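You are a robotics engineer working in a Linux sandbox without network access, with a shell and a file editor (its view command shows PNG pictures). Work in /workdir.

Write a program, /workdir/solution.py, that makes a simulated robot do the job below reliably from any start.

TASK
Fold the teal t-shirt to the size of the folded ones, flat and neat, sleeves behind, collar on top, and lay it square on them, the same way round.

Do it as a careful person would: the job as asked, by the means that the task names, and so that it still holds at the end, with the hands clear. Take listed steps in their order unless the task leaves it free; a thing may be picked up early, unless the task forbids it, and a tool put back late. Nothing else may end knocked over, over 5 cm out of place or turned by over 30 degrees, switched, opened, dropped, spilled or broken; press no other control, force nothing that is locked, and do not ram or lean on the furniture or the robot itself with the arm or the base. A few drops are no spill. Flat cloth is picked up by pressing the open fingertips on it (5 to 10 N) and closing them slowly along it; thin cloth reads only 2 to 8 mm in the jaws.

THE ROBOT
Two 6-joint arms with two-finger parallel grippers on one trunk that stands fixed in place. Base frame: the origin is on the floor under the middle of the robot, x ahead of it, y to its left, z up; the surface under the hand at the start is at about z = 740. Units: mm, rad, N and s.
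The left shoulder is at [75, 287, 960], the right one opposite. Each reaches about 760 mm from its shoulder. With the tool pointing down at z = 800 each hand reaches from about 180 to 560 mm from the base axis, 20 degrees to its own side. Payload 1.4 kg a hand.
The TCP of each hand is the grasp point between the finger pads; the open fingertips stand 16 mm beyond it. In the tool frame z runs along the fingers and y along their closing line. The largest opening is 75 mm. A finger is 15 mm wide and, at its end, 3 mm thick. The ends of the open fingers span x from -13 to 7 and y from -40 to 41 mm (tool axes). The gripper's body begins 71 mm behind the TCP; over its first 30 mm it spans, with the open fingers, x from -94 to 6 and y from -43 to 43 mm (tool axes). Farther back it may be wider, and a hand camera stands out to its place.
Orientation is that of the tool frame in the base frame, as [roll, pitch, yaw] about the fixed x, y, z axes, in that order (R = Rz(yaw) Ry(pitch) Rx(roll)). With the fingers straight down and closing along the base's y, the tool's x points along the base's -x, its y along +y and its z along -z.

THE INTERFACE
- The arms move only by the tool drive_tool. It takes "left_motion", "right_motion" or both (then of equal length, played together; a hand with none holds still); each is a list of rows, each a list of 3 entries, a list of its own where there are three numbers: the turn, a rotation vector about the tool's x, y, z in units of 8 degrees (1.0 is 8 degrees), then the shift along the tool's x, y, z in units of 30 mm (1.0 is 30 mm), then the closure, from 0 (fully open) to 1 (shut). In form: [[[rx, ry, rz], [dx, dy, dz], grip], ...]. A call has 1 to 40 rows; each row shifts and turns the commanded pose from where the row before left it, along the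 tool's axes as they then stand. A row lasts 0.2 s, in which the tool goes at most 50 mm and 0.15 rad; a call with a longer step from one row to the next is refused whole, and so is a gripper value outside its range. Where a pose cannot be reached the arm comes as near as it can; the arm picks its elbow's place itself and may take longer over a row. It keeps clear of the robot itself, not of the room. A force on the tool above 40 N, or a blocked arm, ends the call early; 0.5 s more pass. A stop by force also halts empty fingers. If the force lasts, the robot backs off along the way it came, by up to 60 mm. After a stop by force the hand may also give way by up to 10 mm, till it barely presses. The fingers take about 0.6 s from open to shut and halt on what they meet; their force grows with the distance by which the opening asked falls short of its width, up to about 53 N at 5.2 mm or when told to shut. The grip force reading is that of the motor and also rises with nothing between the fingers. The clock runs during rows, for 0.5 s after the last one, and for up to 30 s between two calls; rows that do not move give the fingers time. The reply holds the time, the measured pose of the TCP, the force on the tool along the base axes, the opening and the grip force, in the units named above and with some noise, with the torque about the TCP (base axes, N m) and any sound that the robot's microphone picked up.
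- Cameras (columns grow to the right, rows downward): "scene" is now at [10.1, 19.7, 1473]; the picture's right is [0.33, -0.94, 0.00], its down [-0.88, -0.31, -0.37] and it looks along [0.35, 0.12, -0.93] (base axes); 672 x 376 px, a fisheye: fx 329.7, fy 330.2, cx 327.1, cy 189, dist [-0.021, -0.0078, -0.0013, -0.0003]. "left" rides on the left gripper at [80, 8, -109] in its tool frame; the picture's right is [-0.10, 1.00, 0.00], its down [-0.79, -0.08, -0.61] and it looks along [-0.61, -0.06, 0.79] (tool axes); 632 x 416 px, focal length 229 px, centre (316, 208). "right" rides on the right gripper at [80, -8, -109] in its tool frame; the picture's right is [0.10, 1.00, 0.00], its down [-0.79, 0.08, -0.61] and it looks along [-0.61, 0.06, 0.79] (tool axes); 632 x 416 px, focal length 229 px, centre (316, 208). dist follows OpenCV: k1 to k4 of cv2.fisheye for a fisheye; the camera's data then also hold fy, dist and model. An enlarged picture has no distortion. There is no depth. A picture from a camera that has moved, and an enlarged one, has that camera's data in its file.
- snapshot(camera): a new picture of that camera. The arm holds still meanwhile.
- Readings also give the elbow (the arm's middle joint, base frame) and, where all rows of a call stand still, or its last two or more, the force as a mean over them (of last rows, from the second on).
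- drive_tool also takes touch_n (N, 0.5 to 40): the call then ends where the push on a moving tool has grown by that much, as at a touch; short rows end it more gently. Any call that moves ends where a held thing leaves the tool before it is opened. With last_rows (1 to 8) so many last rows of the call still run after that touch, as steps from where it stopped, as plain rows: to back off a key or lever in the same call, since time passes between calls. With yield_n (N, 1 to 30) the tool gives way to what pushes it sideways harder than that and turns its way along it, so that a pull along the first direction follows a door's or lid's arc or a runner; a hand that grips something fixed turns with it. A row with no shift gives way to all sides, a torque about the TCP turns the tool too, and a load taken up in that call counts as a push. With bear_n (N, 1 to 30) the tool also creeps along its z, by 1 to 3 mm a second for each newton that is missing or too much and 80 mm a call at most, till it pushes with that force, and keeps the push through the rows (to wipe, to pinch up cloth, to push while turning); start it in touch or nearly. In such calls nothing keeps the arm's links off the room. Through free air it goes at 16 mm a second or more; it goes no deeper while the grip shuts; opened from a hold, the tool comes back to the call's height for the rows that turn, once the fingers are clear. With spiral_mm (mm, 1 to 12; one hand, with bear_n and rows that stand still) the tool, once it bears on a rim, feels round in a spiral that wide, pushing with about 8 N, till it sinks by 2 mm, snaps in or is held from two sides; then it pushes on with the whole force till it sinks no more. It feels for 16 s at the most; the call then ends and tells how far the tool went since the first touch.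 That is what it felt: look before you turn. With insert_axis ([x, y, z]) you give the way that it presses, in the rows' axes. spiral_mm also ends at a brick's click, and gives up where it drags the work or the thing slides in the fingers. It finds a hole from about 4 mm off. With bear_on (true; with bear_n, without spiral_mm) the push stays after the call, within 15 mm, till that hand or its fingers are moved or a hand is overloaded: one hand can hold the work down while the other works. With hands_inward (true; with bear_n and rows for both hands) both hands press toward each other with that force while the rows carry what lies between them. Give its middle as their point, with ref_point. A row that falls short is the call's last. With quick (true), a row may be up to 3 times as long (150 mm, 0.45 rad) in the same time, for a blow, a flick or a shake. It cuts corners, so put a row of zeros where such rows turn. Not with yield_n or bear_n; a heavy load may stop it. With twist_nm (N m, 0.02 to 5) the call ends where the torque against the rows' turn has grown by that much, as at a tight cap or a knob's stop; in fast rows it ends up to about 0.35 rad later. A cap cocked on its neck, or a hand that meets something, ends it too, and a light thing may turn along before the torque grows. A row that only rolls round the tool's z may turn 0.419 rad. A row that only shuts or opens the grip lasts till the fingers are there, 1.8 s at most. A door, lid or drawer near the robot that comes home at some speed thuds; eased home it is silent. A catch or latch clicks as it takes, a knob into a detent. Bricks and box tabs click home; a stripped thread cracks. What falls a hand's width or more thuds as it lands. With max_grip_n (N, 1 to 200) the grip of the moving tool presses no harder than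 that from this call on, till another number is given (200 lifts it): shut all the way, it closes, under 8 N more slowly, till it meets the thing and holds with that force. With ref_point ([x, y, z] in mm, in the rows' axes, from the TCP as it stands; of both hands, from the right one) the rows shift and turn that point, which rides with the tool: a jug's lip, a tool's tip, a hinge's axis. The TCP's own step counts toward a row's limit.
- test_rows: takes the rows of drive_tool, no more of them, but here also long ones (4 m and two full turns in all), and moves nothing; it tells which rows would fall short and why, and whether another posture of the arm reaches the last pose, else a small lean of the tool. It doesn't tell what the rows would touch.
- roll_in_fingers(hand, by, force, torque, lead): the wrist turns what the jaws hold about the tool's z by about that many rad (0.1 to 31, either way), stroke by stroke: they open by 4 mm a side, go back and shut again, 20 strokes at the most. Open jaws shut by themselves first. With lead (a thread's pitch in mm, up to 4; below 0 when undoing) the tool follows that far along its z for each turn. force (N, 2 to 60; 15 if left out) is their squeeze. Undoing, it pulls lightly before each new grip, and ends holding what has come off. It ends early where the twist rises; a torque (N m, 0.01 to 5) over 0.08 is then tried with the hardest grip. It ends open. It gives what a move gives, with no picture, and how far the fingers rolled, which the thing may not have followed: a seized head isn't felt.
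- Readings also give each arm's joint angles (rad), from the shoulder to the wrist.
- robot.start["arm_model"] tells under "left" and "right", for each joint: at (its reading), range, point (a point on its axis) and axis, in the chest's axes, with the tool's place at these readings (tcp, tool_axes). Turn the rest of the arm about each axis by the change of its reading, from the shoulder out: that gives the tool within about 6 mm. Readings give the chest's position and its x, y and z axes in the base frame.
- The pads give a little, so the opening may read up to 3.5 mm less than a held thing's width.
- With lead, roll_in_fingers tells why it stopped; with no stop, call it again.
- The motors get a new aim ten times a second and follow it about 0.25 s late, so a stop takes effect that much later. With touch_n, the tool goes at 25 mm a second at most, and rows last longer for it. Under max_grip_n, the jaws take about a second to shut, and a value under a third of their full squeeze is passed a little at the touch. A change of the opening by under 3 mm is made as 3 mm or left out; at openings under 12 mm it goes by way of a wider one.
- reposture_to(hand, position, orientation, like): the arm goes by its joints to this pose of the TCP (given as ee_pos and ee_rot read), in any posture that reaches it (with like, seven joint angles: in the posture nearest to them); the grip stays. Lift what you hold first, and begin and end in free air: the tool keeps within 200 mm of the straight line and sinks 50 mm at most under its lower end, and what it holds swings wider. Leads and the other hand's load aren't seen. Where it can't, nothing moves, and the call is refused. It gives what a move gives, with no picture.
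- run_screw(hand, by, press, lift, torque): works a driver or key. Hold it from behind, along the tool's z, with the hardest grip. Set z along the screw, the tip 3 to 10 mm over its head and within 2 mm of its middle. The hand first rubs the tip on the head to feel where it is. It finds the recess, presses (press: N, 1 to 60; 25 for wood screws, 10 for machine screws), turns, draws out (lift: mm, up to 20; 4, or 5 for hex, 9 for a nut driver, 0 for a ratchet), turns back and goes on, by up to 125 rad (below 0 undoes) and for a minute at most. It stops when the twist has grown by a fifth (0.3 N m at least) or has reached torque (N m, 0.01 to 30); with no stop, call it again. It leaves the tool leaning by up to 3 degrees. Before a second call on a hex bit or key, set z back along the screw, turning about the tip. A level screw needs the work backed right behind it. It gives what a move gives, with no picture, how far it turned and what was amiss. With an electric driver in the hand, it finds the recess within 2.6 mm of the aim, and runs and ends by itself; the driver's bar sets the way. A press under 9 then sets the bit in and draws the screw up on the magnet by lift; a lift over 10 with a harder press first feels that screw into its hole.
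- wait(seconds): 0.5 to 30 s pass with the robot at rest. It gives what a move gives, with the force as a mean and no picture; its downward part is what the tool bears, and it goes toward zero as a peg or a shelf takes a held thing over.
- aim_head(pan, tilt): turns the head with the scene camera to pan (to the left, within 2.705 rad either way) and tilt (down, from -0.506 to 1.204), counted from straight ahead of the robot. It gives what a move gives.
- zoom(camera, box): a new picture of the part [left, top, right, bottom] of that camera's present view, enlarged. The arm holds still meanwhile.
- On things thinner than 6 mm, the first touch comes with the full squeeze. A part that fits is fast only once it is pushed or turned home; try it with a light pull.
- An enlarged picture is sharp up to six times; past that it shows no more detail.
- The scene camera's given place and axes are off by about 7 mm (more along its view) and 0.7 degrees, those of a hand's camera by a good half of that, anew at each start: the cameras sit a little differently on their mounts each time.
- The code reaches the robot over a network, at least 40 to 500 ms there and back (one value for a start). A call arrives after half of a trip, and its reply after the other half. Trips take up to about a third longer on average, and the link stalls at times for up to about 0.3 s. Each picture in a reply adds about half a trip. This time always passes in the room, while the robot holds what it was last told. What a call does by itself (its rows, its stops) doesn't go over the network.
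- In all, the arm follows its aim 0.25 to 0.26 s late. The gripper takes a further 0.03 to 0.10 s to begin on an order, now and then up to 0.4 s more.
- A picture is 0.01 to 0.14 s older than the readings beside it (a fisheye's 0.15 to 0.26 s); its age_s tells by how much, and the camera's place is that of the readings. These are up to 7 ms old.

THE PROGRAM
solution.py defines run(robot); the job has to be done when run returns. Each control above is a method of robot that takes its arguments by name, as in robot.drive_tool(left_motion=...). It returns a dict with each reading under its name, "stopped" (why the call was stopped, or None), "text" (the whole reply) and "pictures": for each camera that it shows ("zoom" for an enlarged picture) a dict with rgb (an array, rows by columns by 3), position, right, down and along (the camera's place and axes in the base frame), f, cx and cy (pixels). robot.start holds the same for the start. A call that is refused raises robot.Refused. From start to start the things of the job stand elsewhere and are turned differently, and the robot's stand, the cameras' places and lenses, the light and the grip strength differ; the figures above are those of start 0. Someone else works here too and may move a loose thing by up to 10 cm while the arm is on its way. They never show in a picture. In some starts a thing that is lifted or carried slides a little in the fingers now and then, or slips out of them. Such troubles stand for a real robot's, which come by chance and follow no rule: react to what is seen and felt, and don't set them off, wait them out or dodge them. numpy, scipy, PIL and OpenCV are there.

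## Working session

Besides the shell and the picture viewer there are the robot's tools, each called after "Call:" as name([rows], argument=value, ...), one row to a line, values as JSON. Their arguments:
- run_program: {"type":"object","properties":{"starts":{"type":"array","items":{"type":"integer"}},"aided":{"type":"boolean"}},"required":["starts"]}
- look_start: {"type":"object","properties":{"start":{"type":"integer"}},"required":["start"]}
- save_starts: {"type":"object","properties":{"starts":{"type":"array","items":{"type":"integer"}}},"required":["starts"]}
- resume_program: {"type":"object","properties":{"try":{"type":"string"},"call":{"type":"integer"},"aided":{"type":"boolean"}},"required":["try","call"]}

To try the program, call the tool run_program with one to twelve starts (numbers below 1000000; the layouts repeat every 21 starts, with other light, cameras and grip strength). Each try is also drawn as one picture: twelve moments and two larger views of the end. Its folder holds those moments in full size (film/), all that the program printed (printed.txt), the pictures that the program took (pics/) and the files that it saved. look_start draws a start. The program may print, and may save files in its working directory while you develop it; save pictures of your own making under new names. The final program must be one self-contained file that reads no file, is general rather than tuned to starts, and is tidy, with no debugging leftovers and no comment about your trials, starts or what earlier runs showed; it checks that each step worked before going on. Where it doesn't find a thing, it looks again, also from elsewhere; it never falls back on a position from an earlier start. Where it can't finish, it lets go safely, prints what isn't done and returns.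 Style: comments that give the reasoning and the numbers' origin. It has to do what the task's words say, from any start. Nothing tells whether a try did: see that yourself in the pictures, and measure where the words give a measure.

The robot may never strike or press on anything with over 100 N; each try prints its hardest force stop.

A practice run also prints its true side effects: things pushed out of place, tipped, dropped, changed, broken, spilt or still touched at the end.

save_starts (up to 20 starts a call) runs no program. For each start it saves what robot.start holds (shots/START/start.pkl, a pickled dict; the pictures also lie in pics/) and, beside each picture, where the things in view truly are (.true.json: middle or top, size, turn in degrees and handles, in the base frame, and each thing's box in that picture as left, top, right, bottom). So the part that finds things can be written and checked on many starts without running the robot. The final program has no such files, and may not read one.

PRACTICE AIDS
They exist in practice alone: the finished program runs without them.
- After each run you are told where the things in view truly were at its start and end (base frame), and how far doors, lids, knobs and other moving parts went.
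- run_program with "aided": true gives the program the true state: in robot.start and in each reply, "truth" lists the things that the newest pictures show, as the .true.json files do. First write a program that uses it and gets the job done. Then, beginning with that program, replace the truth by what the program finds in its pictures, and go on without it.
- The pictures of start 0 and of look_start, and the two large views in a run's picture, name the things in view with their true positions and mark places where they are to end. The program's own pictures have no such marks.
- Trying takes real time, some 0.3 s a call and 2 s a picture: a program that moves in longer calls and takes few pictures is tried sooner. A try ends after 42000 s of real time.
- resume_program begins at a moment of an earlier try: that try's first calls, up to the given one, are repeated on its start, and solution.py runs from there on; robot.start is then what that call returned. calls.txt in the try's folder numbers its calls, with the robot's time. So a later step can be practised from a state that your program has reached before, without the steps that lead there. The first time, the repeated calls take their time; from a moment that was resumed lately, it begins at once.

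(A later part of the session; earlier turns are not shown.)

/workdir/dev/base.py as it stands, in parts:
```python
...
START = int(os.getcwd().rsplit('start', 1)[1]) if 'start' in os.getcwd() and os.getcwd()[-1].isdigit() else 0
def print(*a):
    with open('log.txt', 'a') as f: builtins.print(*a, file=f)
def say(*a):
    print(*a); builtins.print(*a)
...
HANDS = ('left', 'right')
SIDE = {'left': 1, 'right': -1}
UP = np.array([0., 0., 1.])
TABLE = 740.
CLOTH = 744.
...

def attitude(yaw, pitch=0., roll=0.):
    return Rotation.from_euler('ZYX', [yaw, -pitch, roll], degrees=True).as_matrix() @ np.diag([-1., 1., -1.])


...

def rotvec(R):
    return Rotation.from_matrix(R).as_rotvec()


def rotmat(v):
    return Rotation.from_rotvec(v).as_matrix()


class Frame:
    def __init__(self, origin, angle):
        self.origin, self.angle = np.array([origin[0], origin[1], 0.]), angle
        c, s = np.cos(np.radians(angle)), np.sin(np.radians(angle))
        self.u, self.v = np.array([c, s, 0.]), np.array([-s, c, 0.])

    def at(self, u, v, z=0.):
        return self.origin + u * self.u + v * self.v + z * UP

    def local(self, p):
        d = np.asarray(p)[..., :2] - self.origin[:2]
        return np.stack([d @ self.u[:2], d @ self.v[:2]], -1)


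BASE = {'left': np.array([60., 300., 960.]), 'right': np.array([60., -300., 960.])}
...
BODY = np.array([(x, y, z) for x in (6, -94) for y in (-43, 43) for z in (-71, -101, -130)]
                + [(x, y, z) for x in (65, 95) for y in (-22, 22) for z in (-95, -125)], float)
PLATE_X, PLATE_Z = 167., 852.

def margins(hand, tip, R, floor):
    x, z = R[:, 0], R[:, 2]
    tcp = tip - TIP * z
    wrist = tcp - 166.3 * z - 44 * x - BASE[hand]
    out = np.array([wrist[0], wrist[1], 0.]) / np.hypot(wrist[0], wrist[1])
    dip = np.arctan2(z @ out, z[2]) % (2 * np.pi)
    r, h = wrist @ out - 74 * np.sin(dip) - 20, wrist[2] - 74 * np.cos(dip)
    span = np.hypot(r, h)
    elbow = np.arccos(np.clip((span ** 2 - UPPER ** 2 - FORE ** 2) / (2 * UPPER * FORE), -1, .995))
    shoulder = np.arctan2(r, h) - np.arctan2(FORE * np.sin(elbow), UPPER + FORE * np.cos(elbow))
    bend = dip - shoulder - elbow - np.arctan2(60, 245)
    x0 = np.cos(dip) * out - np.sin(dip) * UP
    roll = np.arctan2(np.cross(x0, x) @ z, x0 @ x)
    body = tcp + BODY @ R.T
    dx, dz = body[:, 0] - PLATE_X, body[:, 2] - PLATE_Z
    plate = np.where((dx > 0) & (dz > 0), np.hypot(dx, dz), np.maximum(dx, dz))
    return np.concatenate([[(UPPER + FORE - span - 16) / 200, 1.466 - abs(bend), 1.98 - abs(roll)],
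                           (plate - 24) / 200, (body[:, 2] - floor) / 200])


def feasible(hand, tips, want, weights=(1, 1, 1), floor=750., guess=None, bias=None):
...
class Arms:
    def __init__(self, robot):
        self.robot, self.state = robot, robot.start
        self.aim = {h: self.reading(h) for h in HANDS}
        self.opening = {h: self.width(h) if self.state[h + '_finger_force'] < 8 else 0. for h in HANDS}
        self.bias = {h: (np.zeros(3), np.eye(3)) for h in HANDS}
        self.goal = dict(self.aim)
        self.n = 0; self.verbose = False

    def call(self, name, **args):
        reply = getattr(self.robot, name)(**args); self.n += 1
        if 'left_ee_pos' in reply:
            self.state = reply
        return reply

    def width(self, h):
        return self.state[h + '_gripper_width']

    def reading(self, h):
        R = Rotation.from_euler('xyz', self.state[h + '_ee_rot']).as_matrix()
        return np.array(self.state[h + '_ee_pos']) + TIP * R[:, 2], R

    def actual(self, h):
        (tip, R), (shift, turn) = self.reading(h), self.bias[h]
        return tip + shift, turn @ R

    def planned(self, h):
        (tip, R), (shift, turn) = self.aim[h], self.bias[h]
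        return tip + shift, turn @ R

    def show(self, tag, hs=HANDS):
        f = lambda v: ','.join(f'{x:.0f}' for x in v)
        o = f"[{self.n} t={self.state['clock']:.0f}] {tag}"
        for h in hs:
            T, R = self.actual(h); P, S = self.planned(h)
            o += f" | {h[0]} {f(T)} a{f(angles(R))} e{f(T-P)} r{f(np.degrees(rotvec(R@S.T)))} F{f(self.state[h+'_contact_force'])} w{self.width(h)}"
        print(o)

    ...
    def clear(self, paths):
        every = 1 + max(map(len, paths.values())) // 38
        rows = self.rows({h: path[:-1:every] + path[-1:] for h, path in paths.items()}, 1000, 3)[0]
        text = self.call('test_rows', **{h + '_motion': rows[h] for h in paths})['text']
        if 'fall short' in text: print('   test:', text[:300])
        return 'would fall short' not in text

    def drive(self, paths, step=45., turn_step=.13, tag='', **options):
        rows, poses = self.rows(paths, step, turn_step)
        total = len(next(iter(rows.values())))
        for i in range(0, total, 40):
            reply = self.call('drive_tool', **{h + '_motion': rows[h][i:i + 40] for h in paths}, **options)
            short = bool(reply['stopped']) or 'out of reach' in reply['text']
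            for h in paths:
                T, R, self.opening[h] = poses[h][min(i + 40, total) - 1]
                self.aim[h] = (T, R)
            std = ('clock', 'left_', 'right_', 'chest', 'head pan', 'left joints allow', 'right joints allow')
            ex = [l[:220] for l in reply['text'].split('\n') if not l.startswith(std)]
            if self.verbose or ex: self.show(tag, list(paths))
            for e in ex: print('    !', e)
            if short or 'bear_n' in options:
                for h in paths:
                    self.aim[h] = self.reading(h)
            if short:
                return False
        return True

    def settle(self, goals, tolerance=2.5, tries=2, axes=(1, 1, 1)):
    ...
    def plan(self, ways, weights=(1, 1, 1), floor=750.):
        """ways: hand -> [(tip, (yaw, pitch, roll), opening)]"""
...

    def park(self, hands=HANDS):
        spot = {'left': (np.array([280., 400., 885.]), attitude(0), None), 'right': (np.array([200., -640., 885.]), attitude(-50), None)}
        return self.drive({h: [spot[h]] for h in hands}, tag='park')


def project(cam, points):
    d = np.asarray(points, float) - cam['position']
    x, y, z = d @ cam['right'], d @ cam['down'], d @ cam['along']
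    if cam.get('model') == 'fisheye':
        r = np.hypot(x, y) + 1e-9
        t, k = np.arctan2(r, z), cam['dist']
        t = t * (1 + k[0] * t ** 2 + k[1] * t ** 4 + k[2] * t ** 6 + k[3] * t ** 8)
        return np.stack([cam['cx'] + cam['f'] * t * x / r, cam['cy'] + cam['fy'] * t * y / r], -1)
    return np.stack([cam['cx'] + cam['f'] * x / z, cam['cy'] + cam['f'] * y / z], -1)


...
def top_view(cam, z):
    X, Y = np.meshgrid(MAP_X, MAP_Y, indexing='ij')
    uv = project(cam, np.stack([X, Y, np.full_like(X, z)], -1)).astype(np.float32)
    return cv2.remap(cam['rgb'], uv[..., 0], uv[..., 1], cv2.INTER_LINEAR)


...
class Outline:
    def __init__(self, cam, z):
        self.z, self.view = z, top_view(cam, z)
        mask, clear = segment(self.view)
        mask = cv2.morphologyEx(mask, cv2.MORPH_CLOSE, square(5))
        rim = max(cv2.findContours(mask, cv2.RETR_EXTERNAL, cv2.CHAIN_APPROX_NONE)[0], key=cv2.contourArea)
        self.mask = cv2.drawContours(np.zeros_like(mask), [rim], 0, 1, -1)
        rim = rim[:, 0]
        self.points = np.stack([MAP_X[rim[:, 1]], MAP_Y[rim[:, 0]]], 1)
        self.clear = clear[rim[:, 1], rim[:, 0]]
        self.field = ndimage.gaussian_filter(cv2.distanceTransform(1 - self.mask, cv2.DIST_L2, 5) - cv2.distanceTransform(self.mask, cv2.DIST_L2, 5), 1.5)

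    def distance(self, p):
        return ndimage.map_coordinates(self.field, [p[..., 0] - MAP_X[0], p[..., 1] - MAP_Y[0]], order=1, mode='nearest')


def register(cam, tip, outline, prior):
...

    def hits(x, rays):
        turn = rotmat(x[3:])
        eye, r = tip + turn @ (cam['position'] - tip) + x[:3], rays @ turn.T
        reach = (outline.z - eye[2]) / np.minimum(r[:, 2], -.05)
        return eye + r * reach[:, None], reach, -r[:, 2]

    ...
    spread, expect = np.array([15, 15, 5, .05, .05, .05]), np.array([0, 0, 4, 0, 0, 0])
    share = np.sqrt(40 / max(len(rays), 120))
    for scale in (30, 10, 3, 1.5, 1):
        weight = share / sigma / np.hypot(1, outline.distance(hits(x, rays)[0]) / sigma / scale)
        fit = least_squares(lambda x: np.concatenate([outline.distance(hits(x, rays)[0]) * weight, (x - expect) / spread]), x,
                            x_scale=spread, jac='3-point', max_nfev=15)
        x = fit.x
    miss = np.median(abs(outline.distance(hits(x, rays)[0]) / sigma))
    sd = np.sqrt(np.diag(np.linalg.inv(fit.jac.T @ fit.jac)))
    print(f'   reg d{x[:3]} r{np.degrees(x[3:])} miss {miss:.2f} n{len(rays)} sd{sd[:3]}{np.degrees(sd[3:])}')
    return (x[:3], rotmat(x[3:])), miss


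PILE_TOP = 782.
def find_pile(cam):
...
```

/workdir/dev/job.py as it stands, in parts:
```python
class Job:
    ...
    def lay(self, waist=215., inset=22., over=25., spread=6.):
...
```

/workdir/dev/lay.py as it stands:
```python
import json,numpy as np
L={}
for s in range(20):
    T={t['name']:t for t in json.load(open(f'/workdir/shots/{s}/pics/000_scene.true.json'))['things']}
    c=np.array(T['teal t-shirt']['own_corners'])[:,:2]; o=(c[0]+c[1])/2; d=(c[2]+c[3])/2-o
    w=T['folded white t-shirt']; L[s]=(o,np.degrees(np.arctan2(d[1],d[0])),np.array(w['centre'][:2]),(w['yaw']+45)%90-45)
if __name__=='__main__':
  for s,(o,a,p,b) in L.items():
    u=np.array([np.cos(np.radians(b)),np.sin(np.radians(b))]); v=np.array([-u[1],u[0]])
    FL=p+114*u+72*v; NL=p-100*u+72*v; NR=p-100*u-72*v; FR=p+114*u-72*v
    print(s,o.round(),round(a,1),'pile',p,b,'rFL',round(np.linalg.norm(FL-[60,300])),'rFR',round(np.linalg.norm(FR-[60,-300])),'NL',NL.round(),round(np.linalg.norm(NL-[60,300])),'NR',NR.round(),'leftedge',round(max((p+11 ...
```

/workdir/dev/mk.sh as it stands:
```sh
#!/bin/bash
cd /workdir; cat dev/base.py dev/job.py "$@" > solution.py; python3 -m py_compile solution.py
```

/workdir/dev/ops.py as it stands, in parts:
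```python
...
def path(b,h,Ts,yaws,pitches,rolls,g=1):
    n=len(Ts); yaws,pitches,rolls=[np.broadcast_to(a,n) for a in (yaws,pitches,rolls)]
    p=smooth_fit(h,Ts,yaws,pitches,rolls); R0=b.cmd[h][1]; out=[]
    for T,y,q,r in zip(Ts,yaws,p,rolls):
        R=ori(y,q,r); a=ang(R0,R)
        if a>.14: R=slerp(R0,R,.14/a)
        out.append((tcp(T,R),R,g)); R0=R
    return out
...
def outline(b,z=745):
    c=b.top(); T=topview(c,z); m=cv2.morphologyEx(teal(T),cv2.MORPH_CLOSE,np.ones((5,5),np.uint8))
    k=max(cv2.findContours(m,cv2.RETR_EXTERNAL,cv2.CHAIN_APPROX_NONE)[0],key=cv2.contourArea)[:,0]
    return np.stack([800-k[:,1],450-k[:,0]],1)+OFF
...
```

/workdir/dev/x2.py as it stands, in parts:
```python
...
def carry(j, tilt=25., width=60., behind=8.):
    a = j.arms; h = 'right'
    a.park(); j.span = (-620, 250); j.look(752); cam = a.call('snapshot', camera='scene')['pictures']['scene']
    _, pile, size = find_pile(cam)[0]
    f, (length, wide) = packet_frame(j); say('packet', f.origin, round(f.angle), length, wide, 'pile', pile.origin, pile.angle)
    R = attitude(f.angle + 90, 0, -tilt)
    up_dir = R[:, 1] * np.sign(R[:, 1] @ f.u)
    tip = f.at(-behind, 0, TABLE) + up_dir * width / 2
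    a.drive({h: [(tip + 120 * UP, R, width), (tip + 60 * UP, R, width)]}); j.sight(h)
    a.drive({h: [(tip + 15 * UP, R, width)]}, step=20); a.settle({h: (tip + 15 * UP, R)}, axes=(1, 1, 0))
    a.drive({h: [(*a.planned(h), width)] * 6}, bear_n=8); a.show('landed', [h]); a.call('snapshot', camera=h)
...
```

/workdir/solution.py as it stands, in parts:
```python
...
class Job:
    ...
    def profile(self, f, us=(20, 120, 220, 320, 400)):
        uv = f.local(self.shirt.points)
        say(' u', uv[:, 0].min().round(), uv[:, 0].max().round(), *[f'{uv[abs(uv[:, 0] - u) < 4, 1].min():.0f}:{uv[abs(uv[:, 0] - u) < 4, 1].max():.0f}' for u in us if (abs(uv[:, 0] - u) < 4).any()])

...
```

View /workdir/pics/sheet.png

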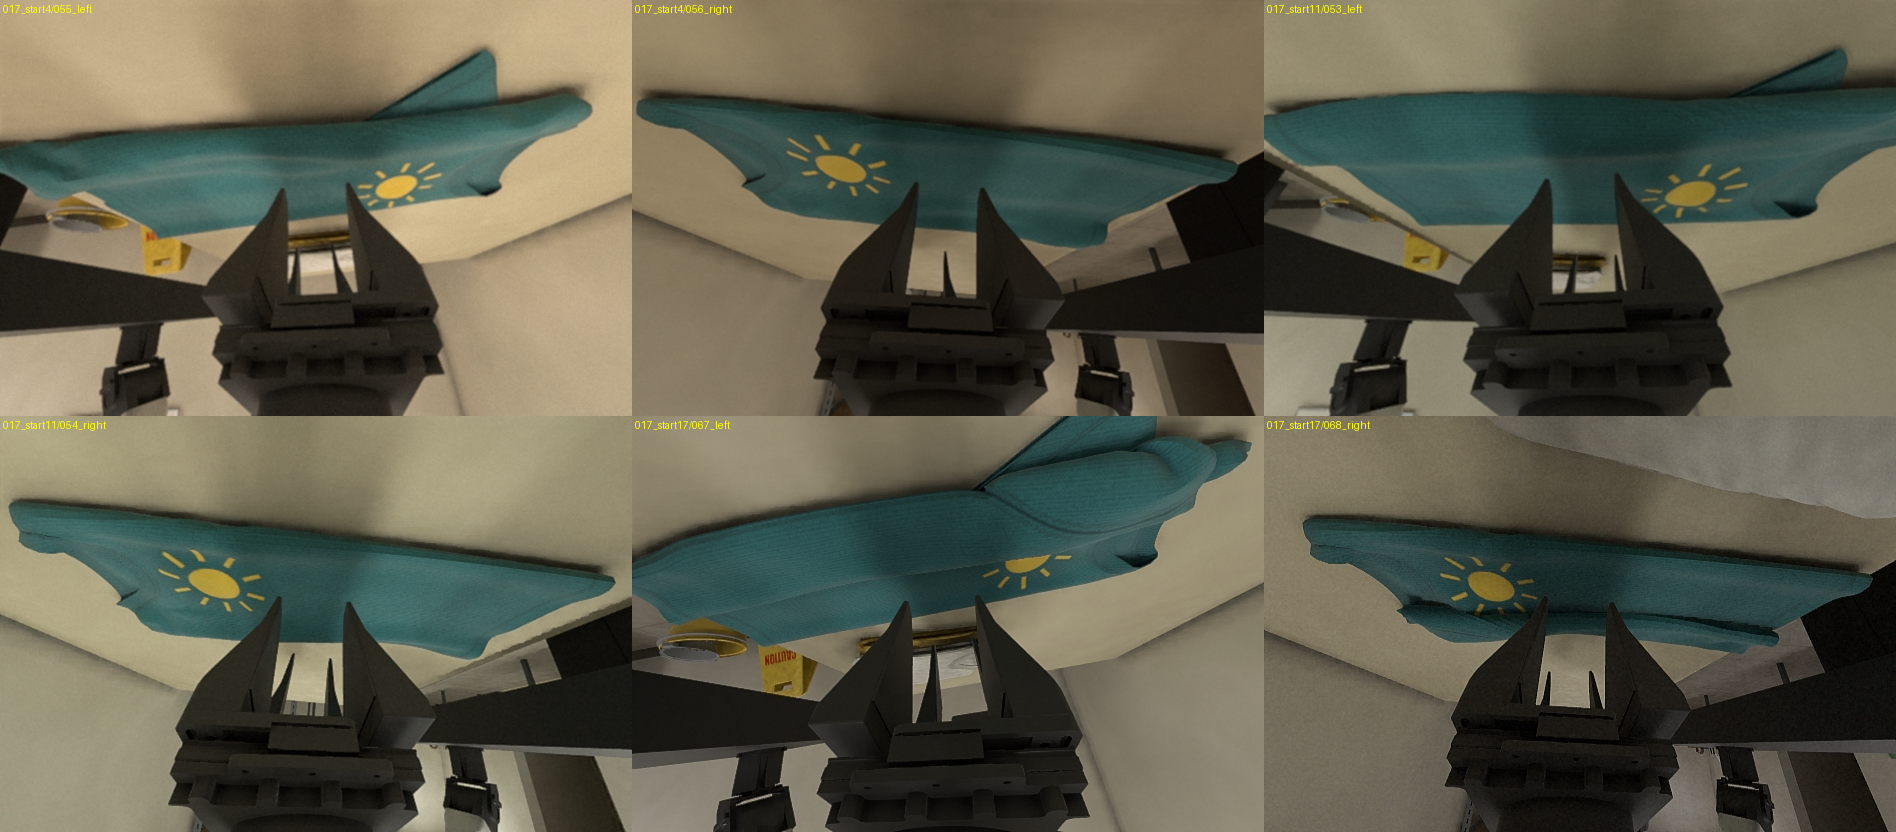

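```bash
cd /workdir; cp dev/base.py dev/old/base2.py; cp dev/job.py dev/old/job2.py
python3 - <<'E'
s=open('/workdir/dev/base.py').read()
a=s.index('def attitude'); b=s.index('def rotvec')
s=s[:a]+'''FLIP = np.diag([-1., 1., -1.])


class Trouble(Exception):
    pass


def attitude(yaw, pitch=0., roll=0.):
    return Rotation.from_euler('ZXY', [yaw, roll, -pitch], degrees=True).as_matrix() @ FLIP


def angles(R):
    yaw, roll, pitch = Rotation.from_matrix(R @ FLIP).as_euler('ZXY', degrees=True)
    return np.array([yaw, -pitch, roll])


'''+s[b:]
s=s.replace("""for z in (-95, -125)], float)""","""for z in (-95, -125)]
                + [(-3, y, -35) for y in (-14, 14)], float)""")
s=s.replace("(body[:, 2] - floor) / 200])","(body[:-2, 2] - floor) / 200])")
a=s.index('    def park'); b=s.index('def project')
s=s[:a]+'''    def travel(self, goals, tag='travel'):
        """goals: hand -> (tip, angles, opening); by an arc round the arm's own base"""
        ways = {}
        for h, (tip, want, opening) in goals.items():
            start, R = self.planned(h)
            first = angles(R)
            z0, z1 = (complex(*(p - BASE[h])[:2]) for p in (start, tip))
            way = []
            if abs(z1 - z0) > 70:
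                high = [max(p[2], CRUISE) for p in (start, tip)]
                if start[2] < CRUISE - 20:
                    way.append((np.array([*start[:2], CRUISE]), first, None))
                for t in np.linspace(0, 1, 2 + int(abs(z1 - z0) / 80))[1:]:
                    z = np.interp(t, (0, 1), np.abs([z0, z1])) * np.exp(1j * np.interp(t, (0, 1), np.angle([z0, z1])))
                    way.append((np.array([*(BASE[h][:2] + [z.real, z.imag]), np.interp(t, (0, 1), high)]), first + (np.array(want) - first) * t, opening))
            ways[h] = way
        paths = self.plan(ways)
        for h, (tip, want, opening) in goals.items():
            paths[h].append((tip, attitude(*feasible(h, [tip], want, bias=self.bias[h])), opening))
        self.must(paths, tag=tag)

    def must(self, paths, **options):
        if not self.drive(paths, **options):
            raise Trouble('a move was cut short ' + options.get('tag', ''))

    def park(self, hands=HANDS):
        self.travel({h: (*PARK[h], None) for h in hands}, tag='park')


CRUISE = 850.
PARK = {'left': (np.array([290., 440., 880.]), (0, 0, 0)), 'right': (np.array([270., -620., 880.]), (-30, 0, 0))}


'''+s[b:]
s=s.replace("""    def __init__(self, cam, z):
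        self.z, self.view = z, top_view(cam, z)""","""    def __init__(self, cam, z, thick=2.):
        self.heights, self.view = (z - thick / 2, z + thick / 2), top_view(cam, z)""")
a=s.index('    def hits(x, rays)'); b=s.index("    sd = np.sqrt")
s=s[:a]+'''    def hits(x, rays, z):
        turn = rotmat(x[3:])
        eye, r = tip + turn @ (cam['position'] - tip) + x[:3], rays @ turn.T
        reach = (z - eye[2]) / np.minimum(r[:, 2], -.05)
        return eye + r * reach[:, None], reach, -r[:, 2]

    def gaps(x):
        return np.minimum(*(outline.distance(hits(x, rays, z)[0]) for z in outline.heights))

    x = np.concatenate([prior[0], rotvec(prior[1])])
    ground, reach, steep = hits(x, rays, outline.heights[0])
    use = (ground[:, 0] > 205) & (steep > .15)
    rays, sigma = rays[use], (.7 + (reach / cam['f'] + np.ptp(outline.heights) / 8) / np.maximum(steep, .1))[use]
    if len(rays) < 30:
        return None
    spread, expect = np.array([15, 15, 5, .05, .05, .05]), np.array([0, 0, 3, 0, 0, 0])
    share = np.sqrt(40 / max(len(rays), 120))
    for scale in (30, 10, 3, 1.5, 1):
        weight = share / sigma / np.hypot(1, gaps(x) / sigma / scale)
        fit = least_squares(lambda x: np.concatenate([gaps(x) * weight, (x - expect) / spread]), x,
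                            x_scale=spread, jac='3-point', max_nfev=15)
        x = fit.x
    miss = np.median(abs(gaps(x) / sigma))
'''+s[b:]
s=s.replace("ex = [l[:220] for l in reply['text'].split('\\n') if not l.startswith(std)]","ex = [l[:220] for l in reply['text'].split('\\n') if not l.startswith(std + ('hardest', 'stops so'))]")
open('/workdir/dev/base.py','w').write(s)
E
cat > /tmp/t.py <<'E'
import sys; sys.path.insert(0,'/workdir/dev')
import os; os.chdir('/tmp')
from base import *
import base, builtins
base.print=builtins.print; print=builtins.print
from lay import L
for name,p,b in [('std',(380,-250),0),('far',(455,-250),-13),('-18',(370,-250),-18),('+17',(350,-250),17),('13',(276,-231),2),('1',(289,-291),-3),('near',(310,-250),-4)]:
    f=Frame(p,b); o=name
    for h in HANDS:
        s=SIDE[h]; o+='\n   '+h[0]
        for u,z,tilt in ((130,1010,45),(20,905,40),(-88,805,35)):
            o+=' '+str(feasible(h,[f.at(u,s*72,z)],(b-s*90,28,s*tilt),(1,1,.1)).round())
    print(o)
E
python3 /tmp/t.py
```

```text
std
   l [-90.  28.  49.] [-90.  28.  40.] [-90.  28.  35.]
   r [ 90.  28. -45.] [ 90.  28. -40.] [ 88.  26. -32.]
far
   l [-104.   29.   69.] [-103.   28.   40.] [-103.   28.   35.]
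   r [ 77.  28. -45.] [ 77.  28. -40.] [ 77.  28. -35.]
-18
   l [-108.   28.   54.] [-108.   28.   40.] [-108.   28.   35.]
   r [ 72.  28. -45.] [ 72.  28. -40.] [ 74.  28. -19.]
+17
   l [-73.  28.  45.] [-73.  28.  40.] [-79.  26.   7.]
   r [105.  27. -47.] [ 99.  23. -36.] [97. 19.  1.]
13
   l [-88.  28.  45.] [-88.  28.  40.] [-90.  27. -23.]
   r [ 92.  28. -45.] [ 91.  27. -39.] [94. 28. 15.]
1
   l [-93.  28.  47.] [-93.  28.  40.] [-95.  28.   2.]
   r [ 87.  28. -45.] [ 82.  24. -33.] [85. 22. 10.]
near
   l [-94.  28.  45.] [-94.  28.  40.] [-95.  27.   8.]
   r [ 86.  28. -45.] [ 86.  28. -40.] [90. 25. -6.]
```

```bash
cd /workdir; cat > dev/job.py <<'E'


class Job:
    span = (-360, 440)
    widths = []

    def __init__(self, robot):
        self.arms = Arms(robot)
        self.scene = None

    def look(self, z=743., thick=2.):
        a = self.arms
        uv = project(self.scene, [(x, y, z) for x in (190, 780) for y in self.span])
        lo, hi = np.maximum(uv.min(0), 0), np.minimum(uv.max(0), [671, 375])
        cam = a.call('zoom', camera='scene', box=[int(k) for k in (*lo, *hi)])['pictures']['zoom']
        self.shirt = Outline(cam, z, thick)
        return self.shirt

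    def see_pile(self):
        self.scene = self.arms.call('snapshot', camera='scene')['pictures']['scene']
        found = find_pile(self.scene)[0]
        if found is None:
            raise Trouble('no pile')
        _, pile, size = found
        self.pile = Frame(pile.origin, pile.angle - 1.5)
        print('  pile', self.pile.origin, round(self.pile.angle, 1), size)
        return self.pile

    def sight(self, h):
        a = self.arms
        cam = a.call('snapshot', camera=h)['pictures'][h]
        found = register(cam, a.reading(h)[0], self.shirt, a.bias[h])
        if found and found[1] < 1:
            a.bias[h] = found[0]
            return True
        return False

    def pinch(self, spots, width=40., force=8., rows=12, z=CLOTH, tries=3):
        "spots: hand -> (point, attitude, way further onto the cloth); gives where the hands landed"
        a = self.arms
        todo, landed = list(spots), {}
        for h in todo:
            a.bias[h] = (a.bias[h][0] * [1, 1, 0], np.eye(3))
        for attempt in range(tries):
            tips = {h: np.array([*spots[h][0][:2], z]) + 5 * attempt * spots[h][2] for h in todo}
            pose = lambda h, high, level: feasible(h, [tips[h] + high * UP], spots[h][1], (5, 1, level), bias=a.bias[h])
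            a.travel({h: (tips[h] + 55 * UP, pose(h, 55, 3), width) for h in todo}, tag='over')
            for h in todo:
                self.sight(h)
            low = {h: attitude(*pose(h, 14, 30)) for h in todo}
            low = {h: (tips[h] + 14 * UP - 8 * R[:, 2] * [1, 1, 0], R) for h, R in low.items()}
            a.must({h: [(T, R, width)] for h, (T, R) in low.items()}, step=20, tag='near')
            a.settle(low, axes=(1, 1, 0))
            a.must({h: [(*a.planned(h), width)] * 6 for h in todo}, bear_n=force + attempt, tag='bear')
            for h in todo:
                landed[h] = a.actual(h)[0]
                print('   landed', h, a.actual(h)[0] - tips[h], angles(a.actual(h)[1]), angles(low[h][1]))
            for _ in range(4):
                now = max(a.width(h) for h in todo)
                steps = np.linspace(now, 0, int(now / width * rows) + 2)[1:]
                if a.drive({h: [(*a.planned(h), w) for w in (*steps, 0, 0)] for h in todo}, bear_n=force + attempt, tag='pinch'):
                    break
            a.show('PINCH', todo)
            self.widths += [a.width(h) for h in todo]
            for h in todo:
                a.bias[h] = (a.bias[h][0] + UP * (z - a.actual(h)[0][2]), a.bias[h][1])
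            todo = [h for h in todo if not 1.5 < a.width(h) < 12]
            if not todo:
                return landed
            a.must({h: [(a.planned(h)[0] + UP * d, a.planned(h)[1], w) for d, w in ((8, 0), (16, width), (30, width))] for h in todo}, tag='again')
        raise Trouble('no hold')

    def edge_frame(self, side):
        """frame with origin at the middle of the hem, along the side seam of that side; and the sleeve tip"""
        p = self.shirt.points
        corner = p[np.argmax(p @ [-1, side])]
        seam = p[(p[:, 0] > corner[0] + 15) & (p[:, 0] < corner[0] + 200) & (abs(p[:, 1] - corner[1]) < 70)]
        dx, dy, x, y = cv2.fitLine(seam.astype(np.float32), cv2.DIST_HUBER, 0, .01, .01).ravel()
        f = Frame((x, y), np.degrees(np.arctan(dy / dx)))
        f = Frame(f.at(f.local(corner)[0], -side * 166), f.angle)
        uv = f.local(p)
        tip = uv[side * uv[:, 1] > (side * uv[:, 1]).max() - 3].mean(0)
        print('  frame', f.origin, round(f.angle, 1), 'tip', tip, 'top', uv[:, 0].max().round())
        return f, tip

    def profile(self, f, us=(20, 120, 220, 320, 400)):
        uv = f.local(self.shirt.points)
        return f'u {uv[:, 0].min():.0f} {uv[:, 0].max():.0f} v ' + ' '.join(f'{uv[abs(uv[:, 0] - u) < 4, 1].min():.0f}:{uv[abs(uv[:, 0] - u) < 4, 1].max():.0f}' for u in us if (abs(uv[:, 0] - u) < 4).any())

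    def hold_edge(self, side, f, near, far, z):
        a = self.arms
        own, cross = HANDS[::side]
        spot = lambda u, v: (f.at(u, side * v), (f.angle, 0, 0), -side * f.v)
        landed = self.pinch({cross: spot(*near)}, z=z)
        tip, R = a.planned(cross)
        a.must(a.plan({cross: [(tip + 14 * UP * t, angles(R) + ((f.angle, -10, side * 35) - angles(R)) * t, 0) for t in (.25, .5, .75, 1)]}), tag='lean')
        landed.update(self.pinch({own: spot(*far)}, z=z))
        return {h: f.local(landed[h]) * [1, side] for h in HANDS}

    def swing(self, side, to, arc_of, sweep, sink):
        """drags the held points to the start of arc_of, carries them along it and lets go with a sweep"""
        a = self.arms
        own, cross = HANDS[::side]
        y0 = {h: angles(a.planned(h)[1]) for h in HANDS}; p0 = {h: a.planned(h)[0] for h in HANDS}
        inward = -side * to.v
        for lean, pitch in ((35, -10), (42, -10), (42, -20), (50, -20)):
            want = {own: np.array([to.angle, 0, 0]), cross: np.array([to.angle, pitch, side * lean])}
            first = {h: arc_of(h, 0) for h in HANDS}
            n = int(max(np.linalg.norm(first[own] - p0[own]) / 14, 6))
            drag, arc, away = ({h: [] for h in HANDS} for _ in range(3))
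            for h in HANDS:
                for t in np.linspace(0, 1, n + 1)[1:]:
                    drag[h].append((p0[h] + (first[h] - p0[h]) * [t, t, min(1, 3 * t)], y0[h] + (want[h] - y0[h]) * min(1, n * t / 6), 0))
                arc[h] = [(arc_of(h, k), want[h], 0) for k in np.linspace(0, 1, 21)[1:]]
                for t in (0, *np.linspace(.1, 1, 7)):
                    away[h].append((arc[h][-1][0] + inward * sweep * t - UP * t * sink, want[h], 30))
                for t in (.5, 1):
                    away[h].append((arc[h][-1][0] + inward * sweep + UP * t * 45, want[h], 30))
            drag, arc, away = a.plan(drag), a.plan(arc), a.plan(away)
            if a.clear({h: drag[h] + arc[h] + away[h] for h in HANDS}):
                break
        print('  lean', lean, pitch)
        a.must(drag, tag='drag'); a.settle({h: drag[h][-1][:2] for h in HANDS}, tries=1, tolerance=6); a.show('drag')
        a.must(arc, tag='fold'); a.settle({h: arc[h][-1][:2] for h in HANDS}, tries=1); a.show('fold')
        print('   goal', *[arc[h][-1][0] for h in HANDS])
        a.drive({h: [(T + a.planned(h)[0] - arc[h][-1][0], R, w) for T, R, w in away[h]] for h in HANDS}, tag='away')
        a.park()

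    def fold_side(self, side, crease=93., high=35):
        f, tip = self.edge_frame(side)
        own, cross = HANDS[::side]
        uv = self.hold_edge(side, f, (50, 166 - 8), (tip[0] - 8, abs(tip[1]) - 15), CLOTH)
        for h in HANDS:
            uv[h][1] -= 18
        r = {own: uv[own][1] - crease - 14, cross: max(uv[cross][1] - crease - 4, 8)}
        to = Frame((np.clip(f.origin[0], 215, 225), side * max(side * f.origin[1] + 20, -50)), f.angle / 2)
        def arc_of(h, k):
            k = .1 + .9 * k
            return to.at(uv[h][0], side * (uv[h][1] - r[h] * (1 - np.cos(np.pi * k))), CLOTH + 18 + (high - 18) * k + (.85 * r[h] + 8) * np.sin(np.pi * k))
        self.swing(side, to, arc_of, 70, 13)
        return to

    def roll_over(self, side, half=94., far=380., high=50, sweep=50, sink=12, short=20, lift=70):
        f, _ = self.edge_frame(-side)
        p = f.local(self.shirt.points)
        near, far = ((u, (side * p[abs(p[:, 0] - u) < 8, 1]).max() - 8) for u in (45, far))
        print('  crease', near[1] + 8, far[1] + 8)
        uv = self.hold_edge(side, f, near, far, CLOTH + 2)
        to = Frame((215, 15 if side > 0 else -10), 0)
        def arc_of(h, k):
            full = uv[h][1] - 18 + half
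            t0, t1 = np.arcsin(lift / full), np.pi - np.arcsin((high - 15) / full)
            t, r = t0 + (t1 - t0) * k, full - 5 - (short - 5) * k
            return to.at(uv[h][0], side * (half + r * np.cos(t)), CLOTH + 15 * k + r * np.sin(t) * (1 - .08 * np.sin(np.pi * k)))
        self.swing(side, to, arc_of, sweep, sink)
        return to

    def strip_frame(self):
        p = self.shirt.points
        (x, y), _, angle = cv2.minAreaRect(p.astype(np.float32))
        f = Frame((x, y), (angle + 45) % 90 - 45)
        for _ in range(2):
            uv = f.local(p); us = np.linspace(uv[:, 0].min() + 30, uv[:, 0].max() - 60, 12)
            lo = np.array([uv[abs(uv[:, 0] - u) < 5, 1].min() for u in us]); hi = np.array([uv[abs(uv[:, 0] - u) < 5, 1].max() for u in us])
            k, c = np.polyfit(us, (lo + hi) / 2, 1)
            f = Frame(f.at(0, c), f.angle + np.degrees(k))
        uv = f.local(p)
        f = Frame(f.at(np.median(uv[(abs(uv[:, 1]) < 70) & (uv[:, 0] < 0), 0]), 0), f.angle)
        return f, f.local(p)[:, 0].max(), (hi - lo)[0]

    def slide_pile(self, pile, shift):
        a, h = self.arms, 'right'
        side = 1 if shift @ pile.v > 0 else -1
        contact = pile.origin - shift * 95 / abs(shift @ pile.v) - side * 8 * pile.v + (TABLE + 6) * UP
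        start, end = contact - side * 40 * pile.v, contact + shift
        heading = [np.degrees(np.arctan2(*(p - BASE[h])[1::-1])) for p in (start, end)]
        way = min((1, -1), key=lambda w: max(abs(pile.angle + w * 90 - k) for k in heading))
        want = (pile.angle + way * 90, way * side * 22, 0)
        a.bias[h] = (a.bias[h][0], np.eye(3))
        pose = lambda p: attitude(*feasible(h, [p], want, (10, 1, 3), bias=a.bias[h]))
        a.travel({h: (start + 60 * UP, angles(pose(start + 60 * UP)), 75)})
        a.must({h: [(start + 10 * UP, pose(start), 75)]}, step=20, tag='beside')
        a.drive({h: [(*a.planned(h), 75)] * 5}, bear_n=5, tag='table'); a.show('table', [h])
        a.bias[h] = (a.bias[h][0] + UP * (TABLE - a.actual(h)[0][2]), a.bias[h][1])
        line = [*np.linspace(start, contact, 5), *np.linspace(contact, end, 2 + int(np.linalg.norm(shift) / 10))[1:]]
        path = [(p + 2 * UP, pose(p), 75) for p in line]
        a.must({h: path}, tag='push'); a.show('pushed', [h]); print('   goal', end)
        a.settle({h: path[-1][:2]}, tolerance=6, tries=1, axes=(1, 1, 0))
        back = a.planned(h)[0] - side * 30 * pile.v
        a.must({h: [(back, path[-1][1], 75), (back + 60 * UP, pose(back + 60 * UP), 75)]}, step=25, tag='off')
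        a.park([h])

    def fetch_pile(self):
        pile = self.see_pile()
        if pile.origin[1] > -295:
            return None
        shift = np.array([380., -250, 0]) - pile.origin
        slant = np.clip(shift @ pile.u / (shift @ pile.v), -.4, .4)
        way = pile.v + slant * pile.u
        shift = way * shift[1] / way[1]
        self.slide_pile(pile, shift)
        self.see_pile()
        say(' pile', pile.origin[:2], round(pile.angle), 'miss', (self.pile.origin - pile.origin - shift)[:2], round(self.pile.angle - pile.angle))
        return pile

    def lay(self, top_len=238., inset=22., over=15., spread=4., width=50., tilt=35., end_u=-88., end_z=24., sweep=0.):
        a, pile = self.arms, self.pile
        f, length, wide = self.strip_frame()
        waist = length - top_len
        p = f.local(self.shirt.points); row = p[abs(p[:, 0] - waist) < 8, 1]
        edge = {'left': row.max(), 'right': row.min()}
        print('  strip', f.origin, f.angle, length, wide, edge)
        self.pinch({h: (f.at(waist, edge[h] - SIDE[h] * inset), (f.angle - SIDE[h] * 90, 28, 0), -SIDE[h] * f.v) for h in HANDS}, z=CLOTH + 3, width=width, rows=14)
        p0 = {h: a.planned(h)[0] for h in HANDS}; half = np.linalg.norm(p0['left'] - p0['right']) / 2
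        mid = (p0['left'] + p0['right']) / 2
        offset = f.local(mid)[1] - (edge['left'] + edge['right']) / 2
        def paths(steps):
            return a.plan({h: [(Frame(c, angle).at(0, SIDE[h] * (half + spread * k), c[2]), (angle - SIDE[h] * 90, 28, SIDE[h] * tilt * k), 0) for c, angle, k in steps] for h in HANDS}, weights=(1, 1, .1))
        top = PILE_TOP + top_len - width / 2 + 15
        steps = [(mid + UP * (top - mid[2]) * t, f.angle, t) for t in np.linspace(0, 1, 18)[1:]]
        far, near = pile.at(114 + over, offset, top), pile.at(end_u, offset, PILE_TOP + end_z)
        c0 = steps[-1][0]
        steps += [(c0 + (far - c0) * t, f.angle + (pile.angle - f.angle) * t, 1) for t in np.linspace(0, 1, 20)[1:]]
        low = far - 20 * UP
        down = [(low + (near - low) * [t + .25 * t * (1 - t), t + .25 * t * (1 - t), t - .25 * t * (1 - t)], pile.angle, 1) for t in np.linspace(0, 1, 22)]
        carry, down = paths(steps), paths(down)
        a.clear({h: carry[h] + down[h] for h in HANDS})
        a.must(carry, tag='carry'); a.show('far'); a.call('snapshot', camera='scene')
        a.drive(down, tag='down'); a.settle({h: down[h][-1][:2] for h in HANDS}, tries=1); a.show('laid')
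        print('   goal', *[down[h][-1][0] for h in HANDS])
        for h in HANDS: a.call('snapshot', camera=h)
        away = {}
        for h in HANDS:
            tip, R = a.planned(h)
            away[h] = [(tip, angles(R), w) for w in (10, 20, 28)]
            if sweep:
                away[h] += [(tip - sweep * t * pile.u + SIDE[h] * 10 * t * pile.v, angles(R), 28) for t in (.3, .6, 1)]
                tip = away[h][-1][0]
            away[h] += [(tip + t * (SIDE[h] * 35 * pile.v + 30 * UP), angles(R), 28) for t in (.25, .5, .75, 1)]
            away[h].append((away[h][-1][0] + 40 * UP, angles(R), 28))
        a.drive(a.plan(away, weights=(1, 1, .1)), tag='open')
        a.park()

    def see_packet(self):
        y = self.pile.origin[1]
        self.span = (y - 220, y + 220); self.look(790)
        return self.profile(self.pile, (-90, -45, 0, 45, 90))
E
cat > dev/x1.py <<'E'


def run(robot):
    t0 = time.time(); j = Job(robot); a = j.arms
    k = START // 21
    try:
        a.call('aim_head', pan=0., tilt=1.1); a.park(); j.see_pile(); j.look()
        p = j.shirt.points; near = p[p[:, 0] < p[:, 0].min() + 120]
        side = -1 if near[:, 1].min() + near[:, 1].max() > 26 else 1
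        to = j.fold_side(side); j.look(745, 6); print(j.profile(to)); j.span = (-330, 330)
        to = j.roll_over(side); j.look(747, 10); say(j.profile(to))
        home = j.fetch_pile()
        j.lay(sweep=(0, 25)[START % 2]); say(j.see_packet())
        if home is not None:
            j.slide_pile(j.pile, home.origin - j.pile.origin)
            j.pile = Frame(home.origin, j.pile.angle); say(j.see_packet())
    except Trouble as e:
        say('TROUBLE', e)
    say('real', round(time.time() - t0), j.widths)
E
dev/mk.sh dev/x1.py
```

```text
(no output)
```

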